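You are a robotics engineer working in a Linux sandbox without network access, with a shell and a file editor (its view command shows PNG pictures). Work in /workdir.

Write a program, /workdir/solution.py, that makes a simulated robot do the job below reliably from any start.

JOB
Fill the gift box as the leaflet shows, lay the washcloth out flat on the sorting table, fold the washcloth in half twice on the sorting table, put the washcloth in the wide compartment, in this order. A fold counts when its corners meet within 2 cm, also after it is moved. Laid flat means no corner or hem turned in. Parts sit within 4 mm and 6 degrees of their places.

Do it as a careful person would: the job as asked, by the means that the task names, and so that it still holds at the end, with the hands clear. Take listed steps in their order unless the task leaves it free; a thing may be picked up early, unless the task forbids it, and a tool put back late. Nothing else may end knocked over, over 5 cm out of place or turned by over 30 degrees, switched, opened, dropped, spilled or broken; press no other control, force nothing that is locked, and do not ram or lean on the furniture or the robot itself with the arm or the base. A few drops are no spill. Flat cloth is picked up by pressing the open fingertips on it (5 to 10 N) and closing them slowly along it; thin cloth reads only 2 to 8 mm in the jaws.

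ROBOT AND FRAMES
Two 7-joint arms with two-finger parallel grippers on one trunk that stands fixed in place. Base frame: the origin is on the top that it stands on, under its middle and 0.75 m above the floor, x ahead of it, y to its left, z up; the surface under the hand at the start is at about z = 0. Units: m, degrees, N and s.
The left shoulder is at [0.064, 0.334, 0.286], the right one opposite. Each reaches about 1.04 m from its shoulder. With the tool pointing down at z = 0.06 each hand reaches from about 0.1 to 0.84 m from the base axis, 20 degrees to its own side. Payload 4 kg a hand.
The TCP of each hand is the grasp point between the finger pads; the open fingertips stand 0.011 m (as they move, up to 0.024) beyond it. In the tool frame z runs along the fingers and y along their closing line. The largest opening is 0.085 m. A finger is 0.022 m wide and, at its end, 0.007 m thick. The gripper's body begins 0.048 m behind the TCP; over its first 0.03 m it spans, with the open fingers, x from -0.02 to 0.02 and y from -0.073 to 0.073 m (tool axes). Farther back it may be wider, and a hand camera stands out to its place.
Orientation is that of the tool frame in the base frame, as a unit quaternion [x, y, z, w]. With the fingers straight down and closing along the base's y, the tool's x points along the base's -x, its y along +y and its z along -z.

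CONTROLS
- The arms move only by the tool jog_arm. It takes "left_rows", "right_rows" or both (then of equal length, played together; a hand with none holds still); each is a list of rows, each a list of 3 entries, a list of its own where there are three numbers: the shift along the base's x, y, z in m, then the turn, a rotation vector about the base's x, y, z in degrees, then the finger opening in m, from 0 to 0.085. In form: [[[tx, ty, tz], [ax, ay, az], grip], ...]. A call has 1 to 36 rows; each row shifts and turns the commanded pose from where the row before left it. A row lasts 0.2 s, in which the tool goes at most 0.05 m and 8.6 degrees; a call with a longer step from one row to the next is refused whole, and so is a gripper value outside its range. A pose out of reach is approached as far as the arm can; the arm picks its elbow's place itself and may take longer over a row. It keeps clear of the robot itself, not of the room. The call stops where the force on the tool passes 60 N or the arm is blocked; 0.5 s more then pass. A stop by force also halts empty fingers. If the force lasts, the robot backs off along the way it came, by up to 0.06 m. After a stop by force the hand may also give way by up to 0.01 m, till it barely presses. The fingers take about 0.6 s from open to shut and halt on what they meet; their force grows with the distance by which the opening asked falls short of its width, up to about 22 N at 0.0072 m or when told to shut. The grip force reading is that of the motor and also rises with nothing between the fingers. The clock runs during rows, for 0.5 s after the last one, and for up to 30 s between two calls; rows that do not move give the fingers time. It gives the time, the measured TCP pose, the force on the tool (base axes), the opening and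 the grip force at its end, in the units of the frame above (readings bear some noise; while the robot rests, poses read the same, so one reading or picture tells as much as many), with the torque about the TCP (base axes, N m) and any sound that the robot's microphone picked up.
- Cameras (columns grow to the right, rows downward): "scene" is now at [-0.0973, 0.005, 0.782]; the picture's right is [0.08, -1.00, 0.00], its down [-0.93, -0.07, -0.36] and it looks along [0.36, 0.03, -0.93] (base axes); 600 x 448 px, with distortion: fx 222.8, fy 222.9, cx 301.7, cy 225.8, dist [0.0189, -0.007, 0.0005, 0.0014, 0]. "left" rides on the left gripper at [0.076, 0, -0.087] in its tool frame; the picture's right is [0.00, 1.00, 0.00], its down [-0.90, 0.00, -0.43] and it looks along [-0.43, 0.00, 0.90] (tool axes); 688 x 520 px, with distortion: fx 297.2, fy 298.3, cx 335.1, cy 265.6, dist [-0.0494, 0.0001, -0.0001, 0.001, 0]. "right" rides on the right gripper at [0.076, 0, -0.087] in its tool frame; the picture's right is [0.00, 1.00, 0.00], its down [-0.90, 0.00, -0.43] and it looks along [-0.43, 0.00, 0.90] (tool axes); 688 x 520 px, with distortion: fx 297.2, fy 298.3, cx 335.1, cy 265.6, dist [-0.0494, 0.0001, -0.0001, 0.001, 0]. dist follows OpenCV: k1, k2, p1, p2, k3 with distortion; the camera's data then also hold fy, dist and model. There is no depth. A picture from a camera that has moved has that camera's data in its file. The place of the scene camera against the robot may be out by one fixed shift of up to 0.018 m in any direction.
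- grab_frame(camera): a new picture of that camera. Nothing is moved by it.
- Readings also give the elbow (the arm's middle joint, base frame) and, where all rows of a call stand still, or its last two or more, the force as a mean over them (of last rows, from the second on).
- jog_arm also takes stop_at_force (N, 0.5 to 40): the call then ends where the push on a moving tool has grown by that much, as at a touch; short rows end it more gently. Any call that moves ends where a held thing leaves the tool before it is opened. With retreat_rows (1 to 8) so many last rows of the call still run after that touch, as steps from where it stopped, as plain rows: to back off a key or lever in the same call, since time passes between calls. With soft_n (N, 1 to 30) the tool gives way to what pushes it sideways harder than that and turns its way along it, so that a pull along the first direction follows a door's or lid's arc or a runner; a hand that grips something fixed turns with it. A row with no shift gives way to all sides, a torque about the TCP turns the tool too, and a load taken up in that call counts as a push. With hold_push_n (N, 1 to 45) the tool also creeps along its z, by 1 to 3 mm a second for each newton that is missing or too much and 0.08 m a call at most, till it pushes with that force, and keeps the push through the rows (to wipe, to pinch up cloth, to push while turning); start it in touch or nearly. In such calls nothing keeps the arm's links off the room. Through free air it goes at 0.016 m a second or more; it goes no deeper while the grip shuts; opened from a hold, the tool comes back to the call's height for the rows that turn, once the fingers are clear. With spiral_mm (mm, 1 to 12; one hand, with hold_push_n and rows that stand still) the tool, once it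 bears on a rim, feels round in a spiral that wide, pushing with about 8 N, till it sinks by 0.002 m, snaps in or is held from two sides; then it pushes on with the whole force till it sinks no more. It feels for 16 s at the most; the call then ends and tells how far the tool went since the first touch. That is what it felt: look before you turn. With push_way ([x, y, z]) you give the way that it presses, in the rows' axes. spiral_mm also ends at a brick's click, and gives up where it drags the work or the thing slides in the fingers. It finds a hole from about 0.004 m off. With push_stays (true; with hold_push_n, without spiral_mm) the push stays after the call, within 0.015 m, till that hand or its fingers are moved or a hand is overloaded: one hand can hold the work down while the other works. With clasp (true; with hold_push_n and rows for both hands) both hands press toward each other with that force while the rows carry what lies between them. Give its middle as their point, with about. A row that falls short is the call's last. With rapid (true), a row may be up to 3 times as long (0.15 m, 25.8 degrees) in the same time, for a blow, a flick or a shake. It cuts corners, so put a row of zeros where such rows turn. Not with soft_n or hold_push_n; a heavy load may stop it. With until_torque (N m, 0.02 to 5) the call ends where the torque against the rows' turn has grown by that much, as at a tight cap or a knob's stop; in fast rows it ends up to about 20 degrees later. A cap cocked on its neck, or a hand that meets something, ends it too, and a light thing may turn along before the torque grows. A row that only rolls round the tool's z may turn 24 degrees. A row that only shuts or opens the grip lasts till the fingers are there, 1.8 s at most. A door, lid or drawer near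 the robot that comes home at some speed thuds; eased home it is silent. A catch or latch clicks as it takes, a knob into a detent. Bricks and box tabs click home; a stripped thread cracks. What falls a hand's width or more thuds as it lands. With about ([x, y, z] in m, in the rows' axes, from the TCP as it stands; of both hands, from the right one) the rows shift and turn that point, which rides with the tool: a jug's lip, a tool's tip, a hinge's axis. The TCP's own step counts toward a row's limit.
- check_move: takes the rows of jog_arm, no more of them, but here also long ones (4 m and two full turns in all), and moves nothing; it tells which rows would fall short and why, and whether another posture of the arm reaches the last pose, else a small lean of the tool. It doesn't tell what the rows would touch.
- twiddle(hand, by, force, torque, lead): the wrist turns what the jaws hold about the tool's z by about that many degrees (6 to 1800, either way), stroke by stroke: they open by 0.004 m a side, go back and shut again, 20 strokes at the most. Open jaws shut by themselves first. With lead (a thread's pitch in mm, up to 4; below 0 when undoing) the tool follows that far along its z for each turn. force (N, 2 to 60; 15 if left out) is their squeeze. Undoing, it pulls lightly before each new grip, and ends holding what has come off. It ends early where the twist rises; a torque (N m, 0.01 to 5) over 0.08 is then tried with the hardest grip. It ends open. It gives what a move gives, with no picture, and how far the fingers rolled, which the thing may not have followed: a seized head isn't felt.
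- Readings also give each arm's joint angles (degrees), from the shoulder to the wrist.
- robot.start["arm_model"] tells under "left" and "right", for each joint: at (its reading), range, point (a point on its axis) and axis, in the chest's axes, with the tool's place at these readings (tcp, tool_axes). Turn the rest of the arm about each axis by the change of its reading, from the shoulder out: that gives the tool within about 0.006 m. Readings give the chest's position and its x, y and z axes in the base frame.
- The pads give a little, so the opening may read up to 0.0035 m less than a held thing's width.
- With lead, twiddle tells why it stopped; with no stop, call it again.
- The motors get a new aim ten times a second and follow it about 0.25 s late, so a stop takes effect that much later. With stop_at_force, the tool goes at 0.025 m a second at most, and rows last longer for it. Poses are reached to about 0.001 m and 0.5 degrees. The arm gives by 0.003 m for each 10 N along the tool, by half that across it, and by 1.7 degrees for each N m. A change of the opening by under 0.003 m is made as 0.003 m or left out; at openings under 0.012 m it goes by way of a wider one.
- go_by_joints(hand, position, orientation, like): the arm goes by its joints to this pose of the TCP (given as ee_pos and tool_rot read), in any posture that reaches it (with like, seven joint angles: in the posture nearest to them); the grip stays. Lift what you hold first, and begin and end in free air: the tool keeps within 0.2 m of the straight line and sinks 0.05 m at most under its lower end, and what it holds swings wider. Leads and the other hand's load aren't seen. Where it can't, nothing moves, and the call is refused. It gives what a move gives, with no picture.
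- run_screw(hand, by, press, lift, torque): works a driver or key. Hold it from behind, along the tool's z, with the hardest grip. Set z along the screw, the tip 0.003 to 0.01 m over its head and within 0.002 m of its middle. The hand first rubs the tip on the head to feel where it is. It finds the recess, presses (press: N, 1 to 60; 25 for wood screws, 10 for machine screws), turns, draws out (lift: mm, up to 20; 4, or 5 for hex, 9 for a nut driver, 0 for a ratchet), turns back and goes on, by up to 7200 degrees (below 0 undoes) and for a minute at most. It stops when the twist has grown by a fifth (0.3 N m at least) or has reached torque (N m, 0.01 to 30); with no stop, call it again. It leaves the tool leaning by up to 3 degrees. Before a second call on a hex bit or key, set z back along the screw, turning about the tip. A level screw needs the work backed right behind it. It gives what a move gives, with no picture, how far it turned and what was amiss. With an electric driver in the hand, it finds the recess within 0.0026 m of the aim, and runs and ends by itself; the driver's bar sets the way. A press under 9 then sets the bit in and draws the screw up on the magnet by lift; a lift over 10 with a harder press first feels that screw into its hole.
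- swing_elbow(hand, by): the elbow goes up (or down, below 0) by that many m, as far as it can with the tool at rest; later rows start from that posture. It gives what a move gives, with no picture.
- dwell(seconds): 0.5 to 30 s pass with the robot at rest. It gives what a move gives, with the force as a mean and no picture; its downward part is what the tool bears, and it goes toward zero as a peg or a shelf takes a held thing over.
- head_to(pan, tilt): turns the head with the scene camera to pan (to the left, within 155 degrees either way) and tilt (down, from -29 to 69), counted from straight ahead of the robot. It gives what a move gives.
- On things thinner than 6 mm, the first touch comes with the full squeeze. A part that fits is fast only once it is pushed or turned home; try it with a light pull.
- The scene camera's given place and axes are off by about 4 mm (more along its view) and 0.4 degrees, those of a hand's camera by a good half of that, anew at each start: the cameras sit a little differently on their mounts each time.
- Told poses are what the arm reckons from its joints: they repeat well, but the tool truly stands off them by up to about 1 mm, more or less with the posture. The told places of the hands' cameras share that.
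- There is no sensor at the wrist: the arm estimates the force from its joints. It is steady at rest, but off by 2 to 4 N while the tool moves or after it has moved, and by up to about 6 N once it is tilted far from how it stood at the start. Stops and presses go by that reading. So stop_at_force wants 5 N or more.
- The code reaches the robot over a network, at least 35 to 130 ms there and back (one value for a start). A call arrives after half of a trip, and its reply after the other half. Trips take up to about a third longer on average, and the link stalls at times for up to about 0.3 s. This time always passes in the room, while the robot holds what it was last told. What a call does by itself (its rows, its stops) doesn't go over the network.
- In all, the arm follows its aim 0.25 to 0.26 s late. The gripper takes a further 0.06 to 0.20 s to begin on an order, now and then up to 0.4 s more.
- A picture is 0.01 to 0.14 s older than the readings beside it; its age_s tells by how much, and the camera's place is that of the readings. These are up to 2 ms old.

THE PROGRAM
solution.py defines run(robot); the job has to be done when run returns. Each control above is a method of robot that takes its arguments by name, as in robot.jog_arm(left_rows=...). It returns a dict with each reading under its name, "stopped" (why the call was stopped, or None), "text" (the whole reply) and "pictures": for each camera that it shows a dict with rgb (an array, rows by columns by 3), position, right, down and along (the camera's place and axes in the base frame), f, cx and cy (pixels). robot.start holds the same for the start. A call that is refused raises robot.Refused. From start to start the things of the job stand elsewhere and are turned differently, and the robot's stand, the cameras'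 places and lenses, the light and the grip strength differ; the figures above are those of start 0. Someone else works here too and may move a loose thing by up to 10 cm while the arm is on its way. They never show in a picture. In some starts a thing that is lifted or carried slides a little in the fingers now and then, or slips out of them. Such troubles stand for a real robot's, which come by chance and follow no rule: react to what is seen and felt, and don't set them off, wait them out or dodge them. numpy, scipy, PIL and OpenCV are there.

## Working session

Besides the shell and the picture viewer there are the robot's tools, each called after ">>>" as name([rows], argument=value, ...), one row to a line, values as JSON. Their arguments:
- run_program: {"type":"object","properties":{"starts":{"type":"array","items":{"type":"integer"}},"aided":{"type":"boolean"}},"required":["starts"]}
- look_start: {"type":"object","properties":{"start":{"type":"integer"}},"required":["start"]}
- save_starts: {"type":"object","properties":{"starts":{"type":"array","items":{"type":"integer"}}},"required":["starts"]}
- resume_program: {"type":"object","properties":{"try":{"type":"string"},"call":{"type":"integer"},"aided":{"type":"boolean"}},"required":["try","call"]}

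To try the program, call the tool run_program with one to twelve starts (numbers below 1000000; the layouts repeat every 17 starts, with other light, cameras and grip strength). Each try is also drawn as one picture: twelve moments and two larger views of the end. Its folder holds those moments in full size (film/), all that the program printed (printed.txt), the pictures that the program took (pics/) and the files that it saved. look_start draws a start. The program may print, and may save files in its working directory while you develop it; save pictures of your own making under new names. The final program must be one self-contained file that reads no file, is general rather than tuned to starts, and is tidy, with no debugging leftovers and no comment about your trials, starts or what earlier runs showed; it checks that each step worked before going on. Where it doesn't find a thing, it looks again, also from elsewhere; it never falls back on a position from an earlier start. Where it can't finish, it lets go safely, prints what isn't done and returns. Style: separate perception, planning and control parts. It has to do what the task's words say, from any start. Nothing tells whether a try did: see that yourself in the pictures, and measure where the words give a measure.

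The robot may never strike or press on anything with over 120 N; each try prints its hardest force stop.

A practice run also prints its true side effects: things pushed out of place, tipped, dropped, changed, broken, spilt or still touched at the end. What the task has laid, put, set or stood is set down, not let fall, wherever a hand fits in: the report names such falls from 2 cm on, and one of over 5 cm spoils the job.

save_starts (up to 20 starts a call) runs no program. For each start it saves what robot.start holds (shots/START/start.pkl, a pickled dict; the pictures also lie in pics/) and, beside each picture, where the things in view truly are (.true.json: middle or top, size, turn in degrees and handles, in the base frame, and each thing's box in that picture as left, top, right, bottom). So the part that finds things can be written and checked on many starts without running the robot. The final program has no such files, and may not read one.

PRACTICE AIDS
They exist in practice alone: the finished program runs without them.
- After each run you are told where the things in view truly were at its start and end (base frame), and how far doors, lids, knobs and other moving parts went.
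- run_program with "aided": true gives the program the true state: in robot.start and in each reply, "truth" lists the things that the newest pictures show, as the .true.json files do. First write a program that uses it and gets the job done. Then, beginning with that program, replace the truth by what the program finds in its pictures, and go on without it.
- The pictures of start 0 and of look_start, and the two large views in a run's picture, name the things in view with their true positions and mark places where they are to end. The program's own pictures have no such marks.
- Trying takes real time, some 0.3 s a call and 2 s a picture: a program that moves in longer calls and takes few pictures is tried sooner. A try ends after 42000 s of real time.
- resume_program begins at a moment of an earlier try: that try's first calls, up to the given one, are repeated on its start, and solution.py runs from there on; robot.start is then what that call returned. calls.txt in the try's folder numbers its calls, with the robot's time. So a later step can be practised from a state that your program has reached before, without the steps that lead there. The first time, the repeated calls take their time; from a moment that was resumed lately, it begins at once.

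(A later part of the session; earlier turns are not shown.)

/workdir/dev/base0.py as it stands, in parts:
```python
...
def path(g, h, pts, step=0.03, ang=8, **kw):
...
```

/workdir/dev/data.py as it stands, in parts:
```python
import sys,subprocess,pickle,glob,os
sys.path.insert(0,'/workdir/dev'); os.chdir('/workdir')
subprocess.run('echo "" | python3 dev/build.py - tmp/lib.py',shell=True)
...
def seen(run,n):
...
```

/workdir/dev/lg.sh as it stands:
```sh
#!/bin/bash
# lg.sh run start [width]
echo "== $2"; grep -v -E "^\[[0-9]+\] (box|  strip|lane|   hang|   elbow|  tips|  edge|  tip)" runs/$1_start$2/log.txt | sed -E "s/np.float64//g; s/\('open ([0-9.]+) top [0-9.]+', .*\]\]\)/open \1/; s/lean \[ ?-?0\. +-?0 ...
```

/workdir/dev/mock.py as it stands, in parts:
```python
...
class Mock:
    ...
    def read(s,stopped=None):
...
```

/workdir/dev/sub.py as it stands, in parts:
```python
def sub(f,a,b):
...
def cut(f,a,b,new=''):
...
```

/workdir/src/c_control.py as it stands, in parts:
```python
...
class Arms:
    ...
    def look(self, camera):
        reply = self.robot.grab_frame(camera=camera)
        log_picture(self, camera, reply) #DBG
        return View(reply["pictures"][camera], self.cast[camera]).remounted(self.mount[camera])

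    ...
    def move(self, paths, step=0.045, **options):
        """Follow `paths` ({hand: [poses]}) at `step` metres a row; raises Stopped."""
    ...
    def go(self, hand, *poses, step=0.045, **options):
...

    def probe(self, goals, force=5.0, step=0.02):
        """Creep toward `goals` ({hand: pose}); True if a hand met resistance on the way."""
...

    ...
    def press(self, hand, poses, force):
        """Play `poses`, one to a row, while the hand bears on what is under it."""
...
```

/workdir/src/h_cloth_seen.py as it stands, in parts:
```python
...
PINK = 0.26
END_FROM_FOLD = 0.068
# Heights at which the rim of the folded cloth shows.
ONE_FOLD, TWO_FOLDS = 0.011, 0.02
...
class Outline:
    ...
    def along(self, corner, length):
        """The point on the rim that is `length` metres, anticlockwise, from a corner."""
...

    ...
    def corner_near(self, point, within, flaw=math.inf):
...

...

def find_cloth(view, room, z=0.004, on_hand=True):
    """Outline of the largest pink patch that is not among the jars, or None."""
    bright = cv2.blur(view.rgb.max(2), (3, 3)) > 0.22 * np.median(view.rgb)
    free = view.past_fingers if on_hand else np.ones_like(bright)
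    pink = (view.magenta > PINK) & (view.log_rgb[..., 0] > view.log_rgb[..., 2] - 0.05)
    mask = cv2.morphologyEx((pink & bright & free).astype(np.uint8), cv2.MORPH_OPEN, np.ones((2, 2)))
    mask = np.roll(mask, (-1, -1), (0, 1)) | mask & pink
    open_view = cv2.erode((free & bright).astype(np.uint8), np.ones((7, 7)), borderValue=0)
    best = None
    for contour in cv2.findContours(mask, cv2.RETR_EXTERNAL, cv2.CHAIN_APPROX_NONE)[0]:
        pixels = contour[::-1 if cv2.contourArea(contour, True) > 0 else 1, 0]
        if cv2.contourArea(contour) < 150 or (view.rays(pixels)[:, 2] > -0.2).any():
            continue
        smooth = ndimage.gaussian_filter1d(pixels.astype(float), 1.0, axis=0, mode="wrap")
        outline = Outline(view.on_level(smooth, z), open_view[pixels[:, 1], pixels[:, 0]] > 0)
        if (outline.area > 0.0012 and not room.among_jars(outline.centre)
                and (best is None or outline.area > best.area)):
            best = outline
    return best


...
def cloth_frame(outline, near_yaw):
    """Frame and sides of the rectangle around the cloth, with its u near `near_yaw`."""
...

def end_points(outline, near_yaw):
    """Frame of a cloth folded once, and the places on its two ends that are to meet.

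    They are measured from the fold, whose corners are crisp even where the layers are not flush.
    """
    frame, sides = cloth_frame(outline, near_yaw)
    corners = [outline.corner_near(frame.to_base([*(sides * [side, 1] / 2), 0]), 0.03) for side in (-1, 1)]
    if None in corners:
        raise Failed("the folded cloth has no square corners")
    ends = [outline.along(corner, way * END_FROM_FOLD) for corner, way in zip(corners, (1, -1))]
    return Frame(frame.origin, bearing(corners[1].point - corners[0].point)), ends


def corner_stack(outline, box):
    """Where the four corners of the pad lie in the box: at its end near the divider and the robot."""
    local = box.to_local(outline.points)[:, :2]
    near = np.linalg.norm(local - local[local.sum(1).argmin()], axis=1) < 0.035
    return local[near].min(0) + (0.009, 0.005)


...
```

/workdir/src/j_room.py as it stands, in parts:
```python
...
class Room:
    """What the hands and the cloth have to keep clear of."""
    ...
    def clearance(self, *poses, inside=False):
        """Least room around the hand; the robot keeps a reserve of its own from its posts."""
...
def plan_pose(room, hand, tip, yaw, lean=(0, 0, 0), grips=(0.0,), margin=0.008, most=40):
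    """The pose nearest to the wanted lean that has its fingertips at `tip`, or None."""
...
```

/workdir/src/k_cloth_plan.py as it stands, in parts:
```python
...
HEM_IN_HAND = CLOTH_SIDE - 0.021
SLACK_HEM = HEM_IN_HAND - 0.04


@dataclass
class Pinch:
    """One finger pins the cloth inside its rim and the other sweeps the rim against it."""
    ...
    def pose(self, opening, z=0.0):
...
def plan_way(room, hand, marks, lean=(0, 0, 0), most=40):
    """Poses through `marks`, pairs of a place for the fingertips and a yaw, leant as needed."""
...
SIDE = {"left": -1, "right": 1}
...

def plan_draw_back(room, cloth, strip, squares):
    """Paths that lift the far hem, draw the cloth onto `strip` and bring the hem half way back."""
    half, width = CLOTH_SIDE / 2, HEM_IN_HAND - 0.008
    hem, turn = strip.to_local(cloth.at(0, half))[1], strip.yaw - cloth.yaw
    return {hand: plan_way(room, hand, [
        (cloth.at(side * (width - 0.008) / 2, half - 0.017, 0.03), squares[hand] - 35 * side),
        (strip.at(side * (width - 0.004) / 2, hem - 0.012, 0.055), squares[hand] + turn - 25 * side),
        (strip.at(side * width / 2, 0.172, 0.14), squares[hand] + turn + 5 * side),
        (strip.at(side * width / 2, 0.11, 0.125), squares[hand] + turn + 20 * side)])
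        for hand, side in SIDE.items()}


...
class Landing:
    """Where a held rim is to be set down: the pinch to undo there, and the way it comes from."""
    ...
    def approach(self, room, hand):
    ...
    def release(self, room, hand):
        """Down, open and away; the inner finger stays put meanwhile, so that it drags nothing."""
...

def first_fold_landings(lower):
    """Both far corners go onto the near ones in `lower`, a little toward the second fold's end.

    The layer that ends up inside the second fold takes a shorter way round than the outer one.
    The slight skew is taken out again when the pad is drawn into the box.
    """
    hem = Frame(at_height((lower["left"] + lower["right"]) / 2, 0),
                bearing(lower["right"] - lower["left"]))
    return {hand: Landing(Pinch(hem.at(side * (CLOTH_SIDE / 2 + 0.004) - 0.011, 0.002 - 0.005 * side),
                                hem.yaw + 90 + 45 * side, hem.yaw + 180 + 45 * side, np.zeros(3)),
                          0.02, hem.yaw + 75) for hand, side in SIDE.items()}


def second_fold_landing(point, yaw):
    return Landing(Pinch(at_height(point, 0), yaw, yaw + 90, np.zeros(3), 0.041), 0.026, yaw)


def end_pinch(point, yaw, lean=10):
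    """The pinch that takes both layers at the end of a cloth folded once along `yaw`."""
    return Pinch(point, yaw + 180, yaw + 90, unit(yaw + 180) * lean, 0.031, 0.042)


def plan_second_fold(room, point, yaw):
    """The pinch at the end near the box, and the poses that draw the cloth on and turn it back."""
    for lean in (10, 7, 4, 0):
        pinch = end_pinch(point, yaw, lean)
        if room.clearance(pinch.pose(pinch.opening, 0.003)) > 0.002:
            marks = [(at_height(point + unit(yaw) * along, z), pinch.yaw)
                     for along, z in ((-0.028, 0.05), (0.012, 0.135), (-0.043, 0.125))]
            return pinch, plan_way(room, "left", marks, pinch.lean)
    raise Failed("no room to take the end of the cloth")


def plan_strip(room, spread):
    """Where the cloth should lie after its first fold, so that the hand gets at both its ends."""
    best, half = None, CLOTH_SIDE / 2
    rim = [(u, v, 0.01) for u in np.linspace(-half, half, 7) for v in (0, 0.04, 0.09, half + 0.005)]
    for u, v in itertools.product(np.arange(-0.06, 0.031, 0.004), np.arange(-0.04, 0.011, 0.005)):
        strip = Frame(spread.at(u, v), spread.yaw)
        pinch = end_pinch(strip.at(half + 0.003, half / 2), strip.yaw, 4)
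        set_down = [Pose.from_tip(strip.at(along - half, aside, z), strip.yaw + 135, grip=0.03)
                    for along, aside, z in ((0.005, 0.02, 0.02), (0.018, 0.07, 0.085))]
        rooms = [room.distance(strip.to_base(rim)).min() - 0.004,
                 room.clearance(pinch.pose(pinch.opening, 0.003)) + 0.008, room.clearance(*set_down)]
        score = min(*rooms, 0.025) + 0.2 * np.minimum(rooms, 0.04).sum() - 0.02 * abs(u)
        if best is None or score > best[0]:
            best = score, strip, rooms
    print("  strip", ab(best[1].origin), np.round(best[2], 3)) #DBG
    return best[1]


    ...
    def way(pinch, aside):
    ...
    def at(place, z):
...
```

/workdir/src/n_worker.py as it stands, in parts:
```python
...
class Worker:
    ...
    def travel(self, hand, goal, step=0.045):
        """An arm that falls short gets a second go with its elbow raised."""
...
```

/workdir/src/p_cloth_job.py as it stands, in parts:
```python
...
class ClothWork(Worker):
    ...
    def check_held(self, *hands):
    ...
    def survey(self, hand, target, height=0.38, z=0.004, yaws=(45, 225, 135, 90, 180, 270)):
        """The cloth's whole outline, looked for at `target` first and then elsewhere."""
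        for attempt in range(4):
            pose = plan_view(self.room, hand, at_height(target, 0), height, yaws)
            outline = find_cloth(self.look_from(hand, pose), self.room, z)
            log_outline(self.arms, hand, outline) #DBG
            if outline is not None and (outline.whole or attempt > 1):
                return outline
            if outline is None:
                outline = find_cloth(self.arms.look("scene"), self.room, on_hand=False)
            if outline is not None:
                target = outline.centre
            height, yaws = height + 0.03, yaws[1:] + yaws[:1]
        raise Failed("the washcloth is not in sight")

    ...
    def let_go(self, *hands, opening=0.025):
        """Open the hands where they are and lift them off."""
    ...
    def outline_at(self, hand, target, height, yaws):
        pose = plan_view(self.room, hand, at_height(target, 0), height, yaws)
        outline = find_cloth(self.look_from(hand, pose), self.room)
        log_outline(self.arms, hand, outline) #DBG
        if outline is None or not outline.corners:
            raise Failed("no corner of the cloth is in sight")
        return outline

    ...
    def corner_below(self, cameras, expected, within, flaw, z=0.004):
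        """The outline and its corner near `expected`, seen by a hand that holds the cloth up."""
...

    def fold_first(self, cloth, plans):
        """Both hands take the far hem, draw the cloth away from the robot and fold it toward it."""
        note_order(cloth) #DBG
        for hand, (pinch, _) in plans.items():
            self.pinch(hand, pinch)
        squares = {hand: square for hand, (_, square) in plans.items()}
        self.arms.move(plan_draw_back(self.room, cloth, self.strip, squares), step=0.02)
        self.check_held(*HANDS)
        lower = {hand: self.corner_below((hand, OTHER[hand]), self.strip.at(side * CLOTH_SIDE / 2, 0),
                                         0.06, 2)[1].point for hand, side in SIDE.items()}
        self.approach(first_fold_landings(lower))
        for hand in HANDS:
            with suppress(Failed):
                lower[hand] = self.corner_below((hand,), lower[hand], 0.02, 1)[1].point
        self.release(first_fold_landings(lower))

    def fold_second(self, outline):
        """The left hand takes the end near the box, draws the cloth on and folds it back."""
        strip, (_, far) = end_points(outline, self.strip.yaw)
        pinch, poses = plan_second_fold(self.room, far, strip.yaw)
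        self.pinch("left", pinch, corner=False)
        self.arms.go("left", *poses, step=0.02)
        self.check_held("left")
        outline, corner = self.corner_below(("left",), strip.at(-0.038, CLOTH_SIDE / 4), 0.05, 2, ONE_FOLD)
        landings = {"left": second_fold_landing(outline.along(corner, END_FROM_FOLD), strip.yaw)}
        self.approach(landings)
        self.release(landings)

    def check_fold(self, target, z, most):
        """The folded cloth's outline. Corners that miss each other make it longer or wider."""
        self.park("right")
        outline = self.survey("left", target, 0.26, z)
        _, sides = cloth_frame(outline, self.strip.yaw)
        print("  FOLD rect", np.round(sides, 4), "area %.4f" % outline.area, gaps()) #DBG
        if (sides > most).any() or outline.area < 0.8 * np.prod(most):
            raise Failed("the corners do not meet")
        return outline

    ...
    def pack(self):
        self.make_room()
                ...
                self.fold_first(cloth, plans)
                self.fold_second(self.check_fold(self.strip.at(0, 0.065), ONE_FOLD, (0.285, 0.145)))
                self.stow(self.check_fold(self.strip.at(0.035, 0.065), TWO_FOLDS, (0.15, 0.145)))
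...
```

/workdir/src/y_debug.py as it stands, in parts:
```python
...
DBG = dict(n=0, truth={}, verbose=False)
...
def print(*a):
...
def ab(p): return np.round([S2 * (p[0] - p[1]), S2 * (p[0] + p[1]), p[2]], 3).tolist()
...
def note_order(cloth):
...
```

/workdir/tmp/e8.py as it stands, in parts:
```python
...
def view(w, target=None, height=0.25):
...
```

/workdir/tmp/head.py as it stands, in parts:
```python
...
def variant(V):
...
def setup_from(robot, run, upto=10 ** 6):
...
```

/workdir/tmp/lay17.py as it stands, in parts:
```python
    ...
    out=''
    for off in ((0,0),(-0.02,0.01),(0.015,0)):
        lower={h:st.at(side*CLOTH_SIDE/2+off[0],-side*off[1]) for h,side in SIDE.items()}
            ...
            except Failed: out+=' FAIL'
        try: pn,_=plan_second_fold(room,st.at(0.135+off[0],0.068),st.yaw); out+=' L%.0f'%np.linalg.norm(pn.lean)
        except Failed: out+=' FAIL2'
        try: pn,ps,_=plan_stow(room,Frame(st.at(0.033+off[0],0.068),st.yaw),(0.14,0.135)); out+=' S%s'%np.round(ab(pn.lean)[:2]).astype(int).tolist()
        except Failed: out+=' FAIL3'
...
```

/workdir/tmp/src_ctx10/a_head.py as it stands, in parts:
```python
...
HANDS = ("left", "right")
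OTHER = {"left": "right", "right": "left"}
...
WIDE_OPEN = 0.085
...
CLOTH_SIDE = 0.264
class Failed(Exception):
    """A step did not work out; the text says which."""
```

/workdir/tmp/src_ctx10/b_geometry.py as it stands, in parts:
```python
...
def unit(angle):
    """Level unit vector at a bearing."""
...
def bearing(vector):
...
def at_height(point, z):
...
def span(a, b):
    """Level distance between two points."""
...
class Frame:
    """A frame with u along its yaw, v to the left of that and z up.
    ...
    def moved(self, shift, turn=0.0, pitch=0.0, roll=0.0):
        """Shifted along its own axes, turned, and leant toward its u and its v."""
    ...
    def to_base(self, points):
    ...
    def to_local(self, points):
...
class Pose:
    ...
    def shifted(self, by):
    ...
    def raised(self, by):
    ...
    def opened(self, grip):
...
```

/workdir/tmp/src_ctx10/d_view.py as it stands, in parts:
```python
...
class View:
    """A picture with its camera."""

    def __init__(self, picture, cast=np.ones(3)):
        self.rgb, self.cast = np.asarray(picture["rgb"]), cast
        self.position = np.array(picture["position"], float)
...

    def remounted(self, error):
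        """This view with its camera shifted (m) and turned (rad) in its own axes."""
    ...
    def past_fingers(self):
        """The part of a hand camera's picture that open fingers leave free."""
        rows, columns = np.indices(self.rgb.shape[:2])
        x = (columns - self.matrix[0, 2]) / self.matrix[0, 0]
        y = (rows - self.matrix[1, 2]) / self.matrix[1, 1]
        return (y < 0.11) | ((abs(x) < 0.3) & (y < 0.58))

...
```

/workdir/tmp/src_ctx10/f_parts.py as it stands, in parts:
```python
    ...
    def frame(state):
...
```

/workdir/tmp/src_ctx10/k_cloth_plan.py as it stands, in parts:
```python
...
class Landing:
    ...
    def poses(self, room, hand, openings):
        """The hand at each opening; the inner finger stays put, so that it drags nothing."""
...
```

```bash
cd /workdir; cat > tmp/ed.py <<'EOF'
import sys; sys.path.insert(0,'/workdir/dev')
from sub import sub, cut
sub('d_view.py', '''    """A picture with its camera."""

    def __init__(self, picture, cast=np.ones(3)):
        self.rgb, self.cast = np.asarray(picture["rgb"]), cast''', '''    """A picture with its camera and, for a hand's camera, the opening of the fingers before it."""

    def __init__(self, picture, cast=np.ones(3), opening=WIDE_OPEN):
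        self.rgb, self.cast, self.opening = np.asarray(picture["rgb"]), cast, opening''')
sub('d_view.py', '''        """The part of a hand camera's picture that open fingers leave free."""
        rows, columns = np.indices(self.rgb.shape[:2])
''', '''        """The part of the picture that the fingers leave free."""
        rows, columns = np.indices(self.rgb.shape[:2])
        if self.opening is None:
            return rows >= 0
''')
sub('d_view.py', '''        return (y < 0.11) | ((abs(x) < 0.3) & (y < 0.58))''', '''        if self.opening < 0.014:
            return y < np.maximum(0.11, 0.5 * abs(x))
        return (y < 0.11) | ((abs(x) < 0.3) & (y < 0.58))''')
sub('c_control.py', '''        return View(reply["pictures"][camera], self.cast[camera]).remounted(self.mount[camera])''',
'''        view = View(reply["pictures"][camera], self.cast[camera], self.reading.get(camera + "_opening"))
        return view.remounted(self.mount[camera])''')
sub('h_cloth_seen.py', 'def find_cloth(view, room, z=0.004, on_hand=True):', 'def find_cloth(view, room, z=0.004):')
sub('h_cloth_seen.py', '''    bright = cv2.blur(view.rgb.max(2), (3, 3)) > 0.22 * np.median(view.rgb)
    free = view.past_fingers if on_hand else np.ones_like(bright)
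''', '''    free = view.past_fingers & (cv2.blur(view.rgb.max(2), (3, 3)) > 0.22 * np.median(view.rgb))
''')
sub('h_cloth_seen.py', '(pink & bright & free)', '(pink & free)')
sub('h_cloth_seen.py', '(free & bright).astype', 'free.astype')
sub('p_cloth_job.py', ', self.room, on_hand=False)', ', self.room)')
cut('k_cloth_plan.py', 'def plan_draw_back(', '@dataclass\nclass Landing', '''def hem_marks(frame, hand, square, marks):
    """Fingertip places and yaws for a hand that holds one end of the far hem over `frame`."""
    side = SIDE[hand]
    return [(frame.at(side * (HEM_IN_HAND - slack) / 2, v, z), square + side * turn)
            for slack, v, z, turn in marks]


def plan_draw_back(room, cloth, strip, squares):
    """Paths that lift the far hem and draw the cloth most of the way onto `strip`."""
    hem, turn = strip.to_local(cloth.at(0, CLOTH_SIDE / 2))[1], strip.yaw - cloth.yaw
    lift = [(0.016, CLOTH_SIDE / 2 - 0.017, 0.03, -35)]
    draw = [(0.012, hem - 0.012, 0.055, -25), (0.008, 0.172 - LAST_DRAW, 0.14, 5)]
    return {hand: plan_way(room, hand, hem_marks(cloth, hand, squares[hand], lift)
                           + hem_marks(strip, hand, squares[hand] + turn, draw)) for hand in HANDS}


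def plan_last_draw(room, track, squares):
    """Paths that draw the cloth the rest of the way along `track` and bring the hem half way back."""
    marks = [(0.008, 0.172, 0.14, 5), (0.008, 0.11, 0.125, 20)]
    return {hand: plan_way(room, hand, hem_marks(track, hand, squares[hand], marks)) for hand in HANDS}


''')
sub('k_cloth_plan.py', 'SLACK_HEM = HEM_IN_HAND - 0.04\n', 'SLACK_HEM = HEM_IN_HAND - 0.04\nLAST_DRAW = 0.025\n')
cut('k_cloth_plan.py', 'def first_fold_landings(', 'def second_fold_landing(', '''def first_fold_landings(lower, track):
    """Both far corners go onto the near ones in `lower`, a little toward the second fold's end.

    The layer that ends up inside the second fold takes a shorter way round than the outer one,
    and a slight skew is taken out again when the pad is drawn into the box. A cloth that has
    swung off `track` is held deeper by one hand, which shifts its corners in proportion.
    """
    hem = Frame(at_height((lower["left"] + lower["right"]) / 2, 0),
                bearing(lower["right"] - lower["left"]))
    swing = np.clip(track.to_local(hem.origin)[0], -0.03, 0.03)
    ahead, skew = 0.01 + 0.2 * swing, 0.0025 + 0.25 * swing
    return {hand: Landing(Pinch(hem.at(side * (CLOTH_SIDE / 2 + 0.004) - ahead, 0.0025 - skew * side),
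                                hem.yaw + 90 + 45 * side, hem.yaw + 180 + 45 * side, np.zeros(3)),
                          0.02, hem.yaw + 75) for hand, side in SIDE.items()}


''')
cut('p_cloth_job.py', '    def fold_first(', '    def fold_second(', '''    def near_corners(self, v):
        """Where the two corners lie that are not in the hands, near `v` in the strip's frame."""
        self.check_held(*HANDS)
        return {hand: self.corner_below((hand, OTHER[hand]), self.strip.at(side * CLOTH_SIDE / 2, v),
                                        0.06, 2)[1].point for hand, side in SIDE.items()}

    def fold_first(self, cloth, plans):
        """Both hands take the far hem, draw the cloth away from the robot and fold it toward it."""
        note_order(cloth) #DBG
        track = self.strip
        for hand, (pinch, _) in plans.items():
            self.pinch(hand, pinch)
        squares = {hand: square for hand, (_, square) in plans.items()}
        self.arms.move(plan_draw_back(self.room, cloth, track, squares), step=0.02)
        with suppress(Failed):
            u, v, _ = track.to_local(list(self.near_corners(-LAST_DRAW).values())).mean(0)
            track = track.moved(-np.clip([u, v + LAST_DRAW, 0], (-0.03, -0.01, 0), (0.03, 0.015, 0)))
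        squares = {hand: square + track.yaw - cloth.yaw for hand, square in squares.items()}
        self.arms.move(plan_last_draw(self.room, track, squares), step=0.02)
        lower = self.near_corners(0.0)
        print("   swing %.4f" % track.to_local(list(lower.values())).mean(0)[0]) #DBG
        self.approach(first_fold_landings(lower, track))
        for hand in HANDS:
            with suppress(Failed):
                lower[hand] = self.corner_below((hand,), lower[hand], 0.02, 1)[1].point
        self.release(first_fold_landings(lower, track))

''')
EOF
python3 tmp/ed.py; cat > tmp/t.py <<'EOF'
exec(open('/workdir/dev/data.py').read())
room=Room(); room.box=Frame(np.array([0.327,-0.419,0]),-45)
for n in (10,35,54,85,110):
    v=seen('083_start127',n); v.opening=0.008; o=find_cloth(v,room,ONE_FOLD)
    w=seen('083_start127',n-2); o2=find_cloth(w,room,ONE_FOLD); strip,ends=end_points(o2,-38)
    c=o.corner_near(strip.at(-0.038,CLOTH_SIDE/4),0.05,2)
    C=np.array(v.T['washcloth'][0]['own_corners']); C=C[np.argsort(C[:,2])][:2]; C2=np.array(w.T['washcloth'][0]['own_corners']); C2=C2[np.argsort(strip.to_local(C2)[:,0])]
    L=lambda p,q:np.round((strip.to_local(p)-strip.to_local(q))[...,:2]*1e3).tolist()
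    print(n,'yaw %.1f'%(strip.yaw+45),c and (L(c.point,strip.at(-0.038,CLOTH_SIDE/4)),'flaw %.1f'%c.flaw,'land-corners',L(o.along(c,END_FROM_FOLD),C)),'before W',L(ends[0],C2[:2]),'E',L(ends[1],C2[2:]))
EOF
python3 tmp/t.py
```

```text
10 yaw 4.9 ([-1.0, -4.0], 'flaw 0.5', 'land-corners', [[-0.0, 58.0], [-1.0, 61.0]]) before W [[0.0, 57.0], [-0.0, 59.0]] E [[9.0, 60.0], [-2.0, 59.0]]
35 yaw -0.5 ([9.0, -1.0], 'flaw 0.4', 'land-corners', [[-8.0, 61.0], [-2.0, 49.0]]) before W [[-1.0, 48.0], [-8.0, 60.0]] E [[12.0, 64.0], [-3.0, 51.0]]
54 yaw -0.2 ([7.0, 1.0], 'flaw 0.4', 'land-corners', [[-14.0, 65.0], [-4.0, 51.0]]) before W [[-2.0, 50.0], [-12.0, 64.0]] E [[13.0, 62.0], [-6.0, 54.0]]
85 yaw 2.0 ([9.0, -1.0], 'flaw 0.6', 'land-corners', [[-8.0, 60.0], [1.0, 52.0]]) before W [[2.0, 53.0], [-7.0, 61.0]] E [[13.0, 65.0], [-2.0, 53.0]]
110 yaw 4.4 ([6.0, -2.0], 'flaw 0.5', 'land-corners', [[-4.0, 63.0], [-2.0, 56.0]]) before W [[-1.0, 54.0], [-4.0, 61.0]] E [[9.0, 58.0], [-5.0, 57.0]]
```

```bash
cd /workdir; sed -i 's/np.zeros(3), 0.041), 0.026, yaw)/np.zeros(3), 0.045), 0.026, yaw)/' src/k_cloth_plan.py; sed -i 's/END_FROM_FOLD = 0.068/END_FROM_FOLD = 0.066/' src/h_cloth_seen.py; cat > tmp/r5.py <<'EOF'

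def run(robot):
    run = variant(eval(open('/workdir/tmp/jobs').read()))
    arms, room, w = setup_from(robot, run)
    def stop(): raise Exception("one round only")
    w.give_up_hold = stop
    try:
        w.pack()
    except Exception:
        import traceback; print('CRASH', traceback.format_exc()[-400:])
    print('end', arms.reading['t'])
EOF
echo 0 > tmp/count; echo '["065_start127", "046_start113"]' > tmp/jobs; cat tmp/head.py tmp/r5.py | python3 dev/build.py -
```

```text
(no output)
```

>>> resume_program(try="065_start127", call=80, aided=true)

```text
start 127: the program ran to its end; ended at 214 s after 39 calls; force stops 0; side effects: none; picture: runs/084_start127/film.png
truly, at the start (base frame, m): long strip middle [0.566, -0.481, 0.028], turned -45.0 degrees; short strip middle [0.495, -0.552, 0.028], turned -45.0 degrees; short strip middle [0.53, -0.516, 0.028], turned -45.0 degrees; pink jar middle [0.453, -0.598, 0.04], turned -7.0 degrees; yellow jar middle [0.453, -0.704, 0.04], turned -57.0 degrees; green jar middle [0.4, -0.544, 0.04], turned -32.0 degrees; purple jar middle [0.346, -0.598, 0.04], turned -107.0 degrees; orange jar middle [0.506, -0.651, 0.04], turned 18.0 degrees; blue jar middle [0.4, -0.651, 0.04], turned -82.0 degrees; washcloth middle [0.035, -0.143, 0.021], its own corners [[0.072, -0.173, 0.003], [0.021, -0.069, 0.006], [-0.032, -0.168, 0.031], [0.06, -0.244, 0.003]], 29% lying open; sorting table top [0.362, -0.189, 0.0], turned -45.0 degrees; wide compartment top [0.365, -0.381, 0.01], turned -45.0 degrees; gift leaflet middle [0.406, -0.056, 0.133], turned -34.0 degrees; gift box middle [0.327, -0.419, 0.031], turned -45.0 degrees; gift board middle [0.407, -0.499, 0.01], turned -45.0 degrees
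truly, at the end (base frame, m): long strip middle [0.566, -0.481, 0.028], turned -45.0 degrees; short strip middle [0.495, -0.552, 0.028], turned -45.0 degrees; short strip middle [0.53, -0.516, 0.028], turned -45.0 degrees; pink jar middle [0.453, -0.598, 0.04], turned -7.0 degrees; yellow jar middle [0.453, -0.704, 0.04], turned -57.0 degrees; green jar middle [0.4, -0.544, 0.04], turned -32.0 degrees; purple jar middle [0.346, -0.598, 0.04], turned -107.0 degrees; orange jar middle [0.506, -0.651, 0.04], turned 18.0 degrees; blue jar middle [0.4, -0.651, 0.04], turned -82.0 degrees; washcloth middle [0.214, -0.175, 0.011], its own corners [[0.12, -0.182, 0.009], [0.125, -0.186, 0.004], [0.137, -0.185, 0.027], [0.124, -0.181, 0.015]], 27% lying open; sorting table top [0.362, -0.189, 0.0], turned -45.0 degrees; wide compartment top [0.365, -0.381, 0.01], turned -45.0 degrees; gift leaflet middle [0.424, -0.036, 0.133], turned -38.0 degrees; gift box middle [0.327, -0.419, 0.031], turned -45.0 degrees; left drawer of the table middle [0.027, -0.1, -0.095], slid to 0.0 (shut 0.0, open 0.31); gift board middle [0.407, -0.499, 0.01], turned -45.0 degrees
truly, parts that move: left drawer of the table slides from 0 (shut) to 310 (open) mm: 0 at the start, 0 to 0 on the way, 0 at the end
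```

```bash
cd /workdir; dev/lg.sh 084 127 230
```

```text
== 127
[0] 065_start127
[1] survey t 163.3 area 1.02 flat True open 1.00
[2] pinched left z 0.0048 op 0.0023 gf 44.3 c0:28mm
[3] pinched right z 0.0048 op 0.0036 gf 44.0 c3:25mm
[4] lower left [0.009, 0.009, 0.004] c1:2mm
[5] lower right [0.012, 0.003, 0.004] c2:1mm
[6] lower left [0.013, -0.009, 0.004] c1:1mm
[7] lower right [0.013, 0.007, 0.004] c2:1mm
[7] swing 0.0244
[8] lower left [-0.001, 0.0, -0.0] c1:1mm
[9] lower right [0.001, -0.0, -0.0] c2:1mm
[9] land {'left': ([0.114, -0.022, 0.02], [0.0, 0.0]), 'right': ([0.347, -0.01, 0.02], [-7.0, -7.0])}
[10] FOLD rect [0.277 0.1366] area 0.0357 gap3d 0.022 xy 0.015 top 0.020 W [-6, 0, 14] E [-13, -8, 19]
[11] pinched left z 0.0046 op 0.0068 gf 21.0 lean [-5. 4. 0.] c3:67mm
[12] lower left [0.004, -0.002, 0.011] c1:129mm
[12] land {'left': ([0.254, 0.024, 0.026], [0.0, 0.0])}
[13] FOLD rect [0.1368 0.135 ] area 0.0170 gap3d 0.026 xy 0.017 top 0.037 [[0, 0, 4], [-6, -1, 9], [-4, 3, 15], [8, 9, 27]]
[13] Folding starts over: the corners do not meet
[13] CRASH ve exception, another exception occurred:

Traceback (most recent call last):
 File "solution.py", line 2436, in run
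 w.pack()
 ~~~~~~^^
 File "solution.py", line 2307, in pack
 self.give_up_hold()
 ~~~~~~~~~~~~~~~~~^^
 File "solution.py", line 2433, in stop
 def stop(): raise Exception("one round only")
 ^^^^^^^^^^^^^^^^^^^^^^^^^^^^^^^^^
Exception: one round only

[13] end 213.9
```

```bash
cd /workdir; cat > tmp/ed.py <<'EOF'
import sys; sys.path.insert(0,'/workdir/dev')
from sub import sub, cut
cut('k_cloth_plan.py', 'def hem_marks(', '@dataclass\nclass Landing', '''def plan_draw_back(room, cloth, strip, squares):
    """Paths that lift the far hem, draw the cloth onto `strip` and bring the hem half way back."""
    hem, turn = strip.to_local(cloth.at(0, CLOTH_SIDE / 2))[1], strip.yaw - cloth.yaw
    marks = [(cloth, 0.016, CLOTH_SIDE / 2 - 0.017, 0.03, 0.0, -35), (strip, 0.012, hem - 0.012, 0.055, turn, -25),
             (strip, 0.008, 0.172, 0.14, turn, 5), (strip, 0.008, 0.11, 0.125, turn, 20)]
    return {hand: plan_way(room, hand, [
        (frame.at(side * (HEM_IN_HAND - slack) / 2, v, z), squares[hand] + turned + side * twist)
        for frame, slack, v, z, turned, twist in marks]) for hand, side in SIDE.items()}


''')
sub('k_cloth_plan.py', 'LAST_DRAW = 0.025\n', '')
sub('k_cloth_plan.py', 'def first_fold_landings(lower, track):', 'def first_fold_landings(lower, strip):')
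sub('k_cloth_plan.py', 'swung off `track`', 'swung off `strip`')
sub('k_cloth_plan.py', 'np.clip(track.to_local', 'np.clip(strip.to_local')
sub('k_cloth_plan.py', 'np.zeros(3), 0.045), 0.026, yaw)', 'np.zeros(3), 0.039), 0.026, yaw)')
sub('k_cloth_plan.py', '* lean, 0.031, 0.042)', '* lean, 0.034, 0.045)')
cut('k_cloth_plan.py', 'def plan_second_fold(', 'def plan_strip(', '''def plan_second_fold(room, point, yaw):
    """The pinch at the end near the box, and the poses that draw the cloth on and turn it back;
    None if the box is in the hand's way."""
    for lean in (10, 7):
        pinch = end_pinch(point, yaw, lean)
        if room.clearance(pinch.pose(pinch.opening, 0.003)) > 0.002:
            marks = [(at_height(point + unit(yaw) * along, z), pinch.yaw)
                     for along, z in ((-0.031, 0.05), (0.009, 0.135), (-0.046, 0.125))]
            return pinch, plan_way(room, "left", marks, pinch.lean)
    return None


def plan_slide(room, strip, point):
    """Poses, one to a row, that slide the cloth away from the box till its end at `point` is free."""
    for length in np.arange(0.015, 0.061, 0.005):
        if plan_second_fold(room, point - unit(strip.yaw) * (length - 0.006), strip.yaw):
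            start = plan_pose(room, "left", strip.at(length - 0.075, 0), strip.yaw + 180, grips=(0.06,))
            if start:
                return [start.shifted(-unit(strip.yaw) * along) for along in np.linspace(0, length, 6)]
    raise Failed("no room to take the end of the cloth")


''')
sub('k_cloth_plan.py', 'strip.yaw, 4)\n', 'strip.yaw, 7)\n')
sub('k_cloth_plan.py', '0.003)) + 0.008, room.clearance(*set_down)]', '0.003)) + 0.022, room.clearance(*set_down)]')
cut('p_cloth_job.py', '    def near_corners(', '    def check_fold(', '''    def fold_first(self, cloth, plans):
        """Both hands take the far hem, draw the cloth away from the robot and fold it toward it."""
        note_order(cloth) #DBG
        strip = self.strip
        for hand, (pinch, _) in plans.items():
            self.pinch(hand, pinch)
        squares = {hand: square for hand, (_, square) in plans.items()}
        self.arms.move(plan_draw_back(self.room, cloth, strip, squares), step=0.02)
        self.check_held(*HANDS)
        lower = {hand: self.corner_below((hand, OTHER[hand]), strip.at(side * CLOTH_SIDE / 2, 0),
                                         0.06, 2)[1].point for hand, side in SIDE.items()}
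        self.approach(first_fold_landings(lower, strip))
        for hand in HANDS:
            with suppress(Failed):
                lower[hand] = self.corner_below((hand,), lower[hand], 0.02, 1)[1].point
        self.release(first_fold_landings(lower, strip))

    def slide(self, poses):
        """Shift the cloth over the table under the left hand's open fingers."""
        self.travel("left", poses[0].raised(0.03))
        if not self.arms.probe({"left": poses[0].raised(-0.005)}):
            raise Failed("the fingers did not meet the table")
        self.arms.press("left", poses, force=6.0)
        self.let_go("left", opening=poses[0].grip)

    def fold_second(self):
        """The left hand takes the end near the box, draws the cloth on and folds it back."""
        for _ in range(3):
            outline = self.check_fold(self.strip.at(0, 0.065), ONE_FOLD, (0.286, 0.145))
            strip, far = far_end(outline, self.strip.yaw)
            plan = plan_second_fold(self.room, far, strip.yaw)
            if plan:
                break
            self.slide(plan_slide(self.room, strip, far))
        else:
            raise Failed("the cloth stays too near the box")
        self.pinch("left", plan[0], corner=False)
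        self.arms.go("left", *plan[1], step=0.02)
        self.check_held("left")
        outline, corner = self.corner_below(("left",), strip.at(-0.036, CLOTH_SIDE / 4), 0.05, 2, ONE_FOLD)
        landings = {"left": second_fold_landing(outline.along(corner, END_FROM_FOLD), strip.yaw)}
        self.approach(landings)
        self.release(landings)

''')
sub('k_cloth_plan.py', 'return [start.shifted(-unit(strip.yaw) * along) for along', 'return [start.opened(0.06).shifted(-unit(strip.yaw) * along)\n                        for along')
sub('p_cloth_job.py', 'self.fold_second(self.check_fold(self.strip.at(0, 0.065), ONE_FOLD, (0.285, 0.145)))', 'self.fold_second()')
sub('p_cloth_job.py', '< 0.8 * np.prod(most)', '< 0.73 * np.prod(most)')
cut('h_cloth_seen.py', 'def end_points(', 'def corner_stack(', '''def far_end(outline, near_yaw):
    """Frame of a cloth folded once, and the middle of its end that faces the box.

    Both are measured from the fold, whose corners are crisp even where the layers are not flush.
    """
    frame, sides = cloth_frame(outline, near_yaw)
    corners = [outline.corner_near(frame.to_base([*(sides * [side, 1] / 2), 0]), 0.03) for side in (-1, 1)]
    if None in corners:
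        raise Failed("the folded cloth has no square corners")
    return (Frame(frame.origin, bearing(corners[1].point - corners[0].point)),
            outline.along(corners[1], -END_FROM_FOLD))


''')
EOF
python3 tmp/ed.py; python3 dev/build.py dev; python3 - <<'EOF'
s=open('/workdir/tmp/lay17.py').read()
s=s.replace("first_fold_landings(lower)","first_fold_landings(lower,st)").replace("""try: pn,_=plan_second_fold(room,st.at(0.135+off[0],0.068),st.yaw); out+=' L%.0f'%np.linalg.norm(pn.lean)""","""try: pn=plan_second_fold(room,st.at(0.135+off[0],0.068),st.yaw); out+=' L%.0f'%np.linalg.norm(pn[0].lean) if pn else ' sl%.0f'%(1e3*span(*[p.p for p in plan_slide(room,Frame(st.at(off[0],0.068),st.yaw),st.at(0.135+off[0],0.068))[::5]]))""").replace("(0.015,0))","(0.025,0))").replace("out+=' S%s'%np.round(ab(pn.lean)[:2]).astype(int).tolist()","out+=' S'")
open('/workdir/tmp/lay17.py','w').write(s)
EOF
python3 tmp/lay17.py; echo 0 > tmp/count; echo '["065_start127", "046_start113"]' > tmp/jobs; cat tmp/head.py tmp/r5.py | python3 dev/build.py -
```

```text
0 sp [0.234, 0.003] 7 st [0.239, -0.036]  0/0 8/10 L10 S | 0/0 12/10 L10 S | 0/0 8/10 sl20 S |
1 sp [0.244, 0.011] -3 st [0.242, -0.029]  0/0 12/10 sl15 S | 0/0 12/15 L10 S | 0/0 8/10 sl35 S |
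2 sp [0.265, 0.007] -9 st [0.243, -0.03]  0/0 12/15 sl15 S | 7/5 12/15 L10 S | 0/0 12/15 sl40 S |
3 sp [0.224, 0.001] 3 st [0.225, -0.029]  0/0 8/10 sl35 S | 5/5 12/10 sl15 S | 0/0 8/15 sl60 S |
4 sp [0.233, 0.007] -2 st [0.228, -0.008]  10/0 8/10 L10 S | 25/20 8/10 L10 S | 0/0 8/15 L10 S |
5 sp [0.232, 0.008] 14 st [0.242, -0.03]  0/0 8/5 L10 S | 0/0 8/10 L10 S | 0/0 5/5 sl15 S |
6 sp [0.234, 0.003] 7 st [0.239, -0.036]  0/0 8/10 L10 S | 0/0 12/10 L10 S | 0/0 8/10 sl20 S |
7 sp [0.235, 0.003] 9 st [0.241, -0.036]  0/0 8/10 L10 S | 0/0 8/10 L10 S | 0/0 8/10 sl15 S |
8 sp [0.23, 0.003] 8 st [0.24, -0.036]  0/0 8/10 L10 S | 0/0 12/10 L10 S | 0/0 8/10 sl20 S |
9 sp [0.256, 0.009] -4 st [0.245, -0.03]  0/0 12/10 sl15 S | 0/0 12/15 L10 S | 0/0 12/10 sl35 S |
10 sp [0.247, 0.002] -4 st [0.24, -0.038]  0/0 12/15 L7 S | 0/0 12/15 L10 S | 0/0 12/15 sl30 S |
11 sp [0.244, 0.001] 4 st [0.239, -0.039]  0/0 12/10 L10 S | 0/0 12/15 L10 S | 0/0 8/10 sl20 S |
12 sp [0.262, 0.013] -8 st [0.241, -0.024]  0/0 12/15 sl15 S | 12/10 12/15 L10 S | 0/0 12/15 sl40 S |
13 sp [0.229, 0.003] 6 st [0.241, -0.036]  0/0 8/10 L10 S | 0/0 12/10 L10 S | 0/0 8/10 sl20 S |
14 sp [0.251, 0.008] -5 st [0.24, -0.031]  0/0 12/15 sl15 S | 5/0 12/15 L10 S | 0/0 12/15 sl35 S |
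15 sp [0.242, 0.007] 0 st [0.246, -0.033]  0/0 8/10 L7 S | 0/0 12/15 L10 S | 0/0 8/10 sl35 S |
16 sp [0.247, 0.006] -4 st [0.241, -0.034]  0/0 12/15 L7 S | 0/0 12/15 L10 S | 0/0 12/15 sl35 S |
```

>>> resume_program(try="065_start127", call=80, aided=true)

```text
start 127: the program ran to its end; ended at 264 s after 62 calls; force stops 0; side effects: none; picture: runs/085_start127/film.png
truly, at the start (base frame, m): long strip middle [0.566, -0.481, 0.028], turned -45.0 degrees; short strip middle [0.495, -0.552, 0.028], turned -45.0 degrees; short strip middle [0.53, -0.516, 0.028], turned -45.0 degrees; pink jar middle [0.453, -0.598, 0.04], turned -7.0 degrees; yellow jar middle [0.453, -0.704, 0.04], turned -57.0 degrees; green jar middle [0.4, -0.544, 0.04], turned -32.0 degrees; purple jar middle [0.346, -0.598, 0.04], turned -107.0 degrees; orange jar middle [0.506, -0.651, 0.04], turned 18.0 degrees; blue jar middle [0.4, -0.651, 0.04], turned -82.0 degrees; washcloth middle [0.035, -0.143, 0.021], its own corners [[0.072, -0.173, 0.003], [0.021, -0.069, 0.006], [-0.032, -0.168, 0.031], [0.06, -0.244, 0.003]], 29% lying open; sorting table top [0.362, -0.189, 0.0], turned -45.0 degrees; wide compartment top [0.365, -0.381, 0.01], turned -45.0 degrees; gift leaflet middle [0.406, -0.056, 0.133], turned -34.0 degrees; gift box middle [0.327, -0.419, 0.031], turned -45.0 degrees; gift board middle [0.407, -0.499, 0.01], turned -45.0 degrees
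truly, at the end (base frame, m): long strip middle [0.566, -0.481, 0.028], turned -45.0 degrees; short strip middle [0.495, -0.552, 0.028], turned -45.0 degrees; short strip middle [0.53, -0.516, 0.028], turned -45.0 degrees; pink jar middle [0.453, -0.598, 0.04], turned -7.0 degrees; yellow jar middle [0.453, -0.704, 0.04], turned -57.0 degrees; green jar middle [0.4, -0.544, 0.04], turned -32.0 degrees; orange jar middle [0.506, -0.651, 0.04], turned 18.0 degrees; blue jar middle [0.4, -0.651, 0.04], turned -82.0 degrees; washcloth middle [0.34, -0.375, 0.023], its own corners [[0.258, -0.372, 0.019], [0.256, -0.374, 0.014], [0.259, -0.393, 0.044], [0.259, -0.371, 0.025]], 26% lying open; sorting table top [0.362, -0.189, 0.0], turned -45.0 degrees; wide compartment top [0.366, -0.382, 0.01], turned -45.0 degrees; gift box middle [0.328, -0.42, 0.031], turned -45.0 degrees; gift board middle [0.407, -0.499, 0.01], turned -45.0 degrees; gift leaflet middle [0.424, -0.036, 0.133], turned -38.0 degrees
```

```bash
cd /workdir; dev/lg.sh 085 127 230
```

```text
== 127
[0] 065_start127
[1] survey t 162.0 area 1.02 flat True open 1.00
[2] pinched left z 0.0045 op 0.0023 gf 43.7 c0:28mm
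[3] pinched right z 0.0048 op 0.0044 gf 8.8 c3:24mm
[4] lower left [0.016, -0.002, 0.004] c1:2mm
[5] lower right [0.018, 0.002, 0.004] c2:1mm
[6] lower left [-0.001, 0.001, -0.0] c1:0mm
[7] lower right [0.001, -0.0, -0.0] c2:1mm
[7] land {'left': ([0.124, -0.016, 0.02], [0.0, 0.0]), 'right': ([0.357, -0.011, 0.02], [-7.0, -7.0])}
[8] FOLD rect [0.2761 0.1354] area 0.0354 gap3d 0.020 xy 0.013 top 0.021 W [-2, 2, 16] E [-12, -4, 19]
[9] FOLD rect [0.2766 0.1354] area 0.0355 gap3d 0.020 xy 0.012 top 0.021 W [-2, 1, 14] E [-12, -3, 19]
[10] pinched left z 0.0059 op 0.0068 gf 34.2 lean [-8. 7. 0.] c3:67mm
[11] lower left [-0.001, -0.001, 0.011] c0:129mm
[11] land {'left': ([0.243, 0.025, 0.026], [0.0, 0.0])}
[12] FOLD rect [0.1414 0.1338] area 0.0174 gap3d 0.024 xy 0.012 top 0.037 [[0, 0, 4], [-3, 0, 9], [-8, 2, 13], [4, 5, 27]]
[13] box (array([-0.2, 0.8, 0. ]), '-0.04', 70)
[14] pinched right z 0.0107 op 0.0083 gf 40.7 lean [-13. -2. 0.] c2:97mm
[15] box (array([ 1.4, -1.2, 0. ]), '0.08', 69)
[15] INBOX gap3d 0.032 xy 0.025 top 0.052 [[0, 0, 14], [-3, 2, 19], [-4, 2, 24], [19, -9, 38]] [-0.066, -0.013, 0.024] [-0.068 -0.018] [0.143 0.144] area 0.0190
[16] box (array([ 0. , -0.3, 0. ]), '-0.02', 80)
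[16] INBOX gap3d 0.036 xy 0.023 top 0.046 [[0, 0, 14], [0, 2, 19], [0, 4, 25], [16, -12, 44]] [-0.08, -0.02, 0.026] [-0.08 -0.03] [0.137 0.149] area 0.0186
[16] end 264.1
```

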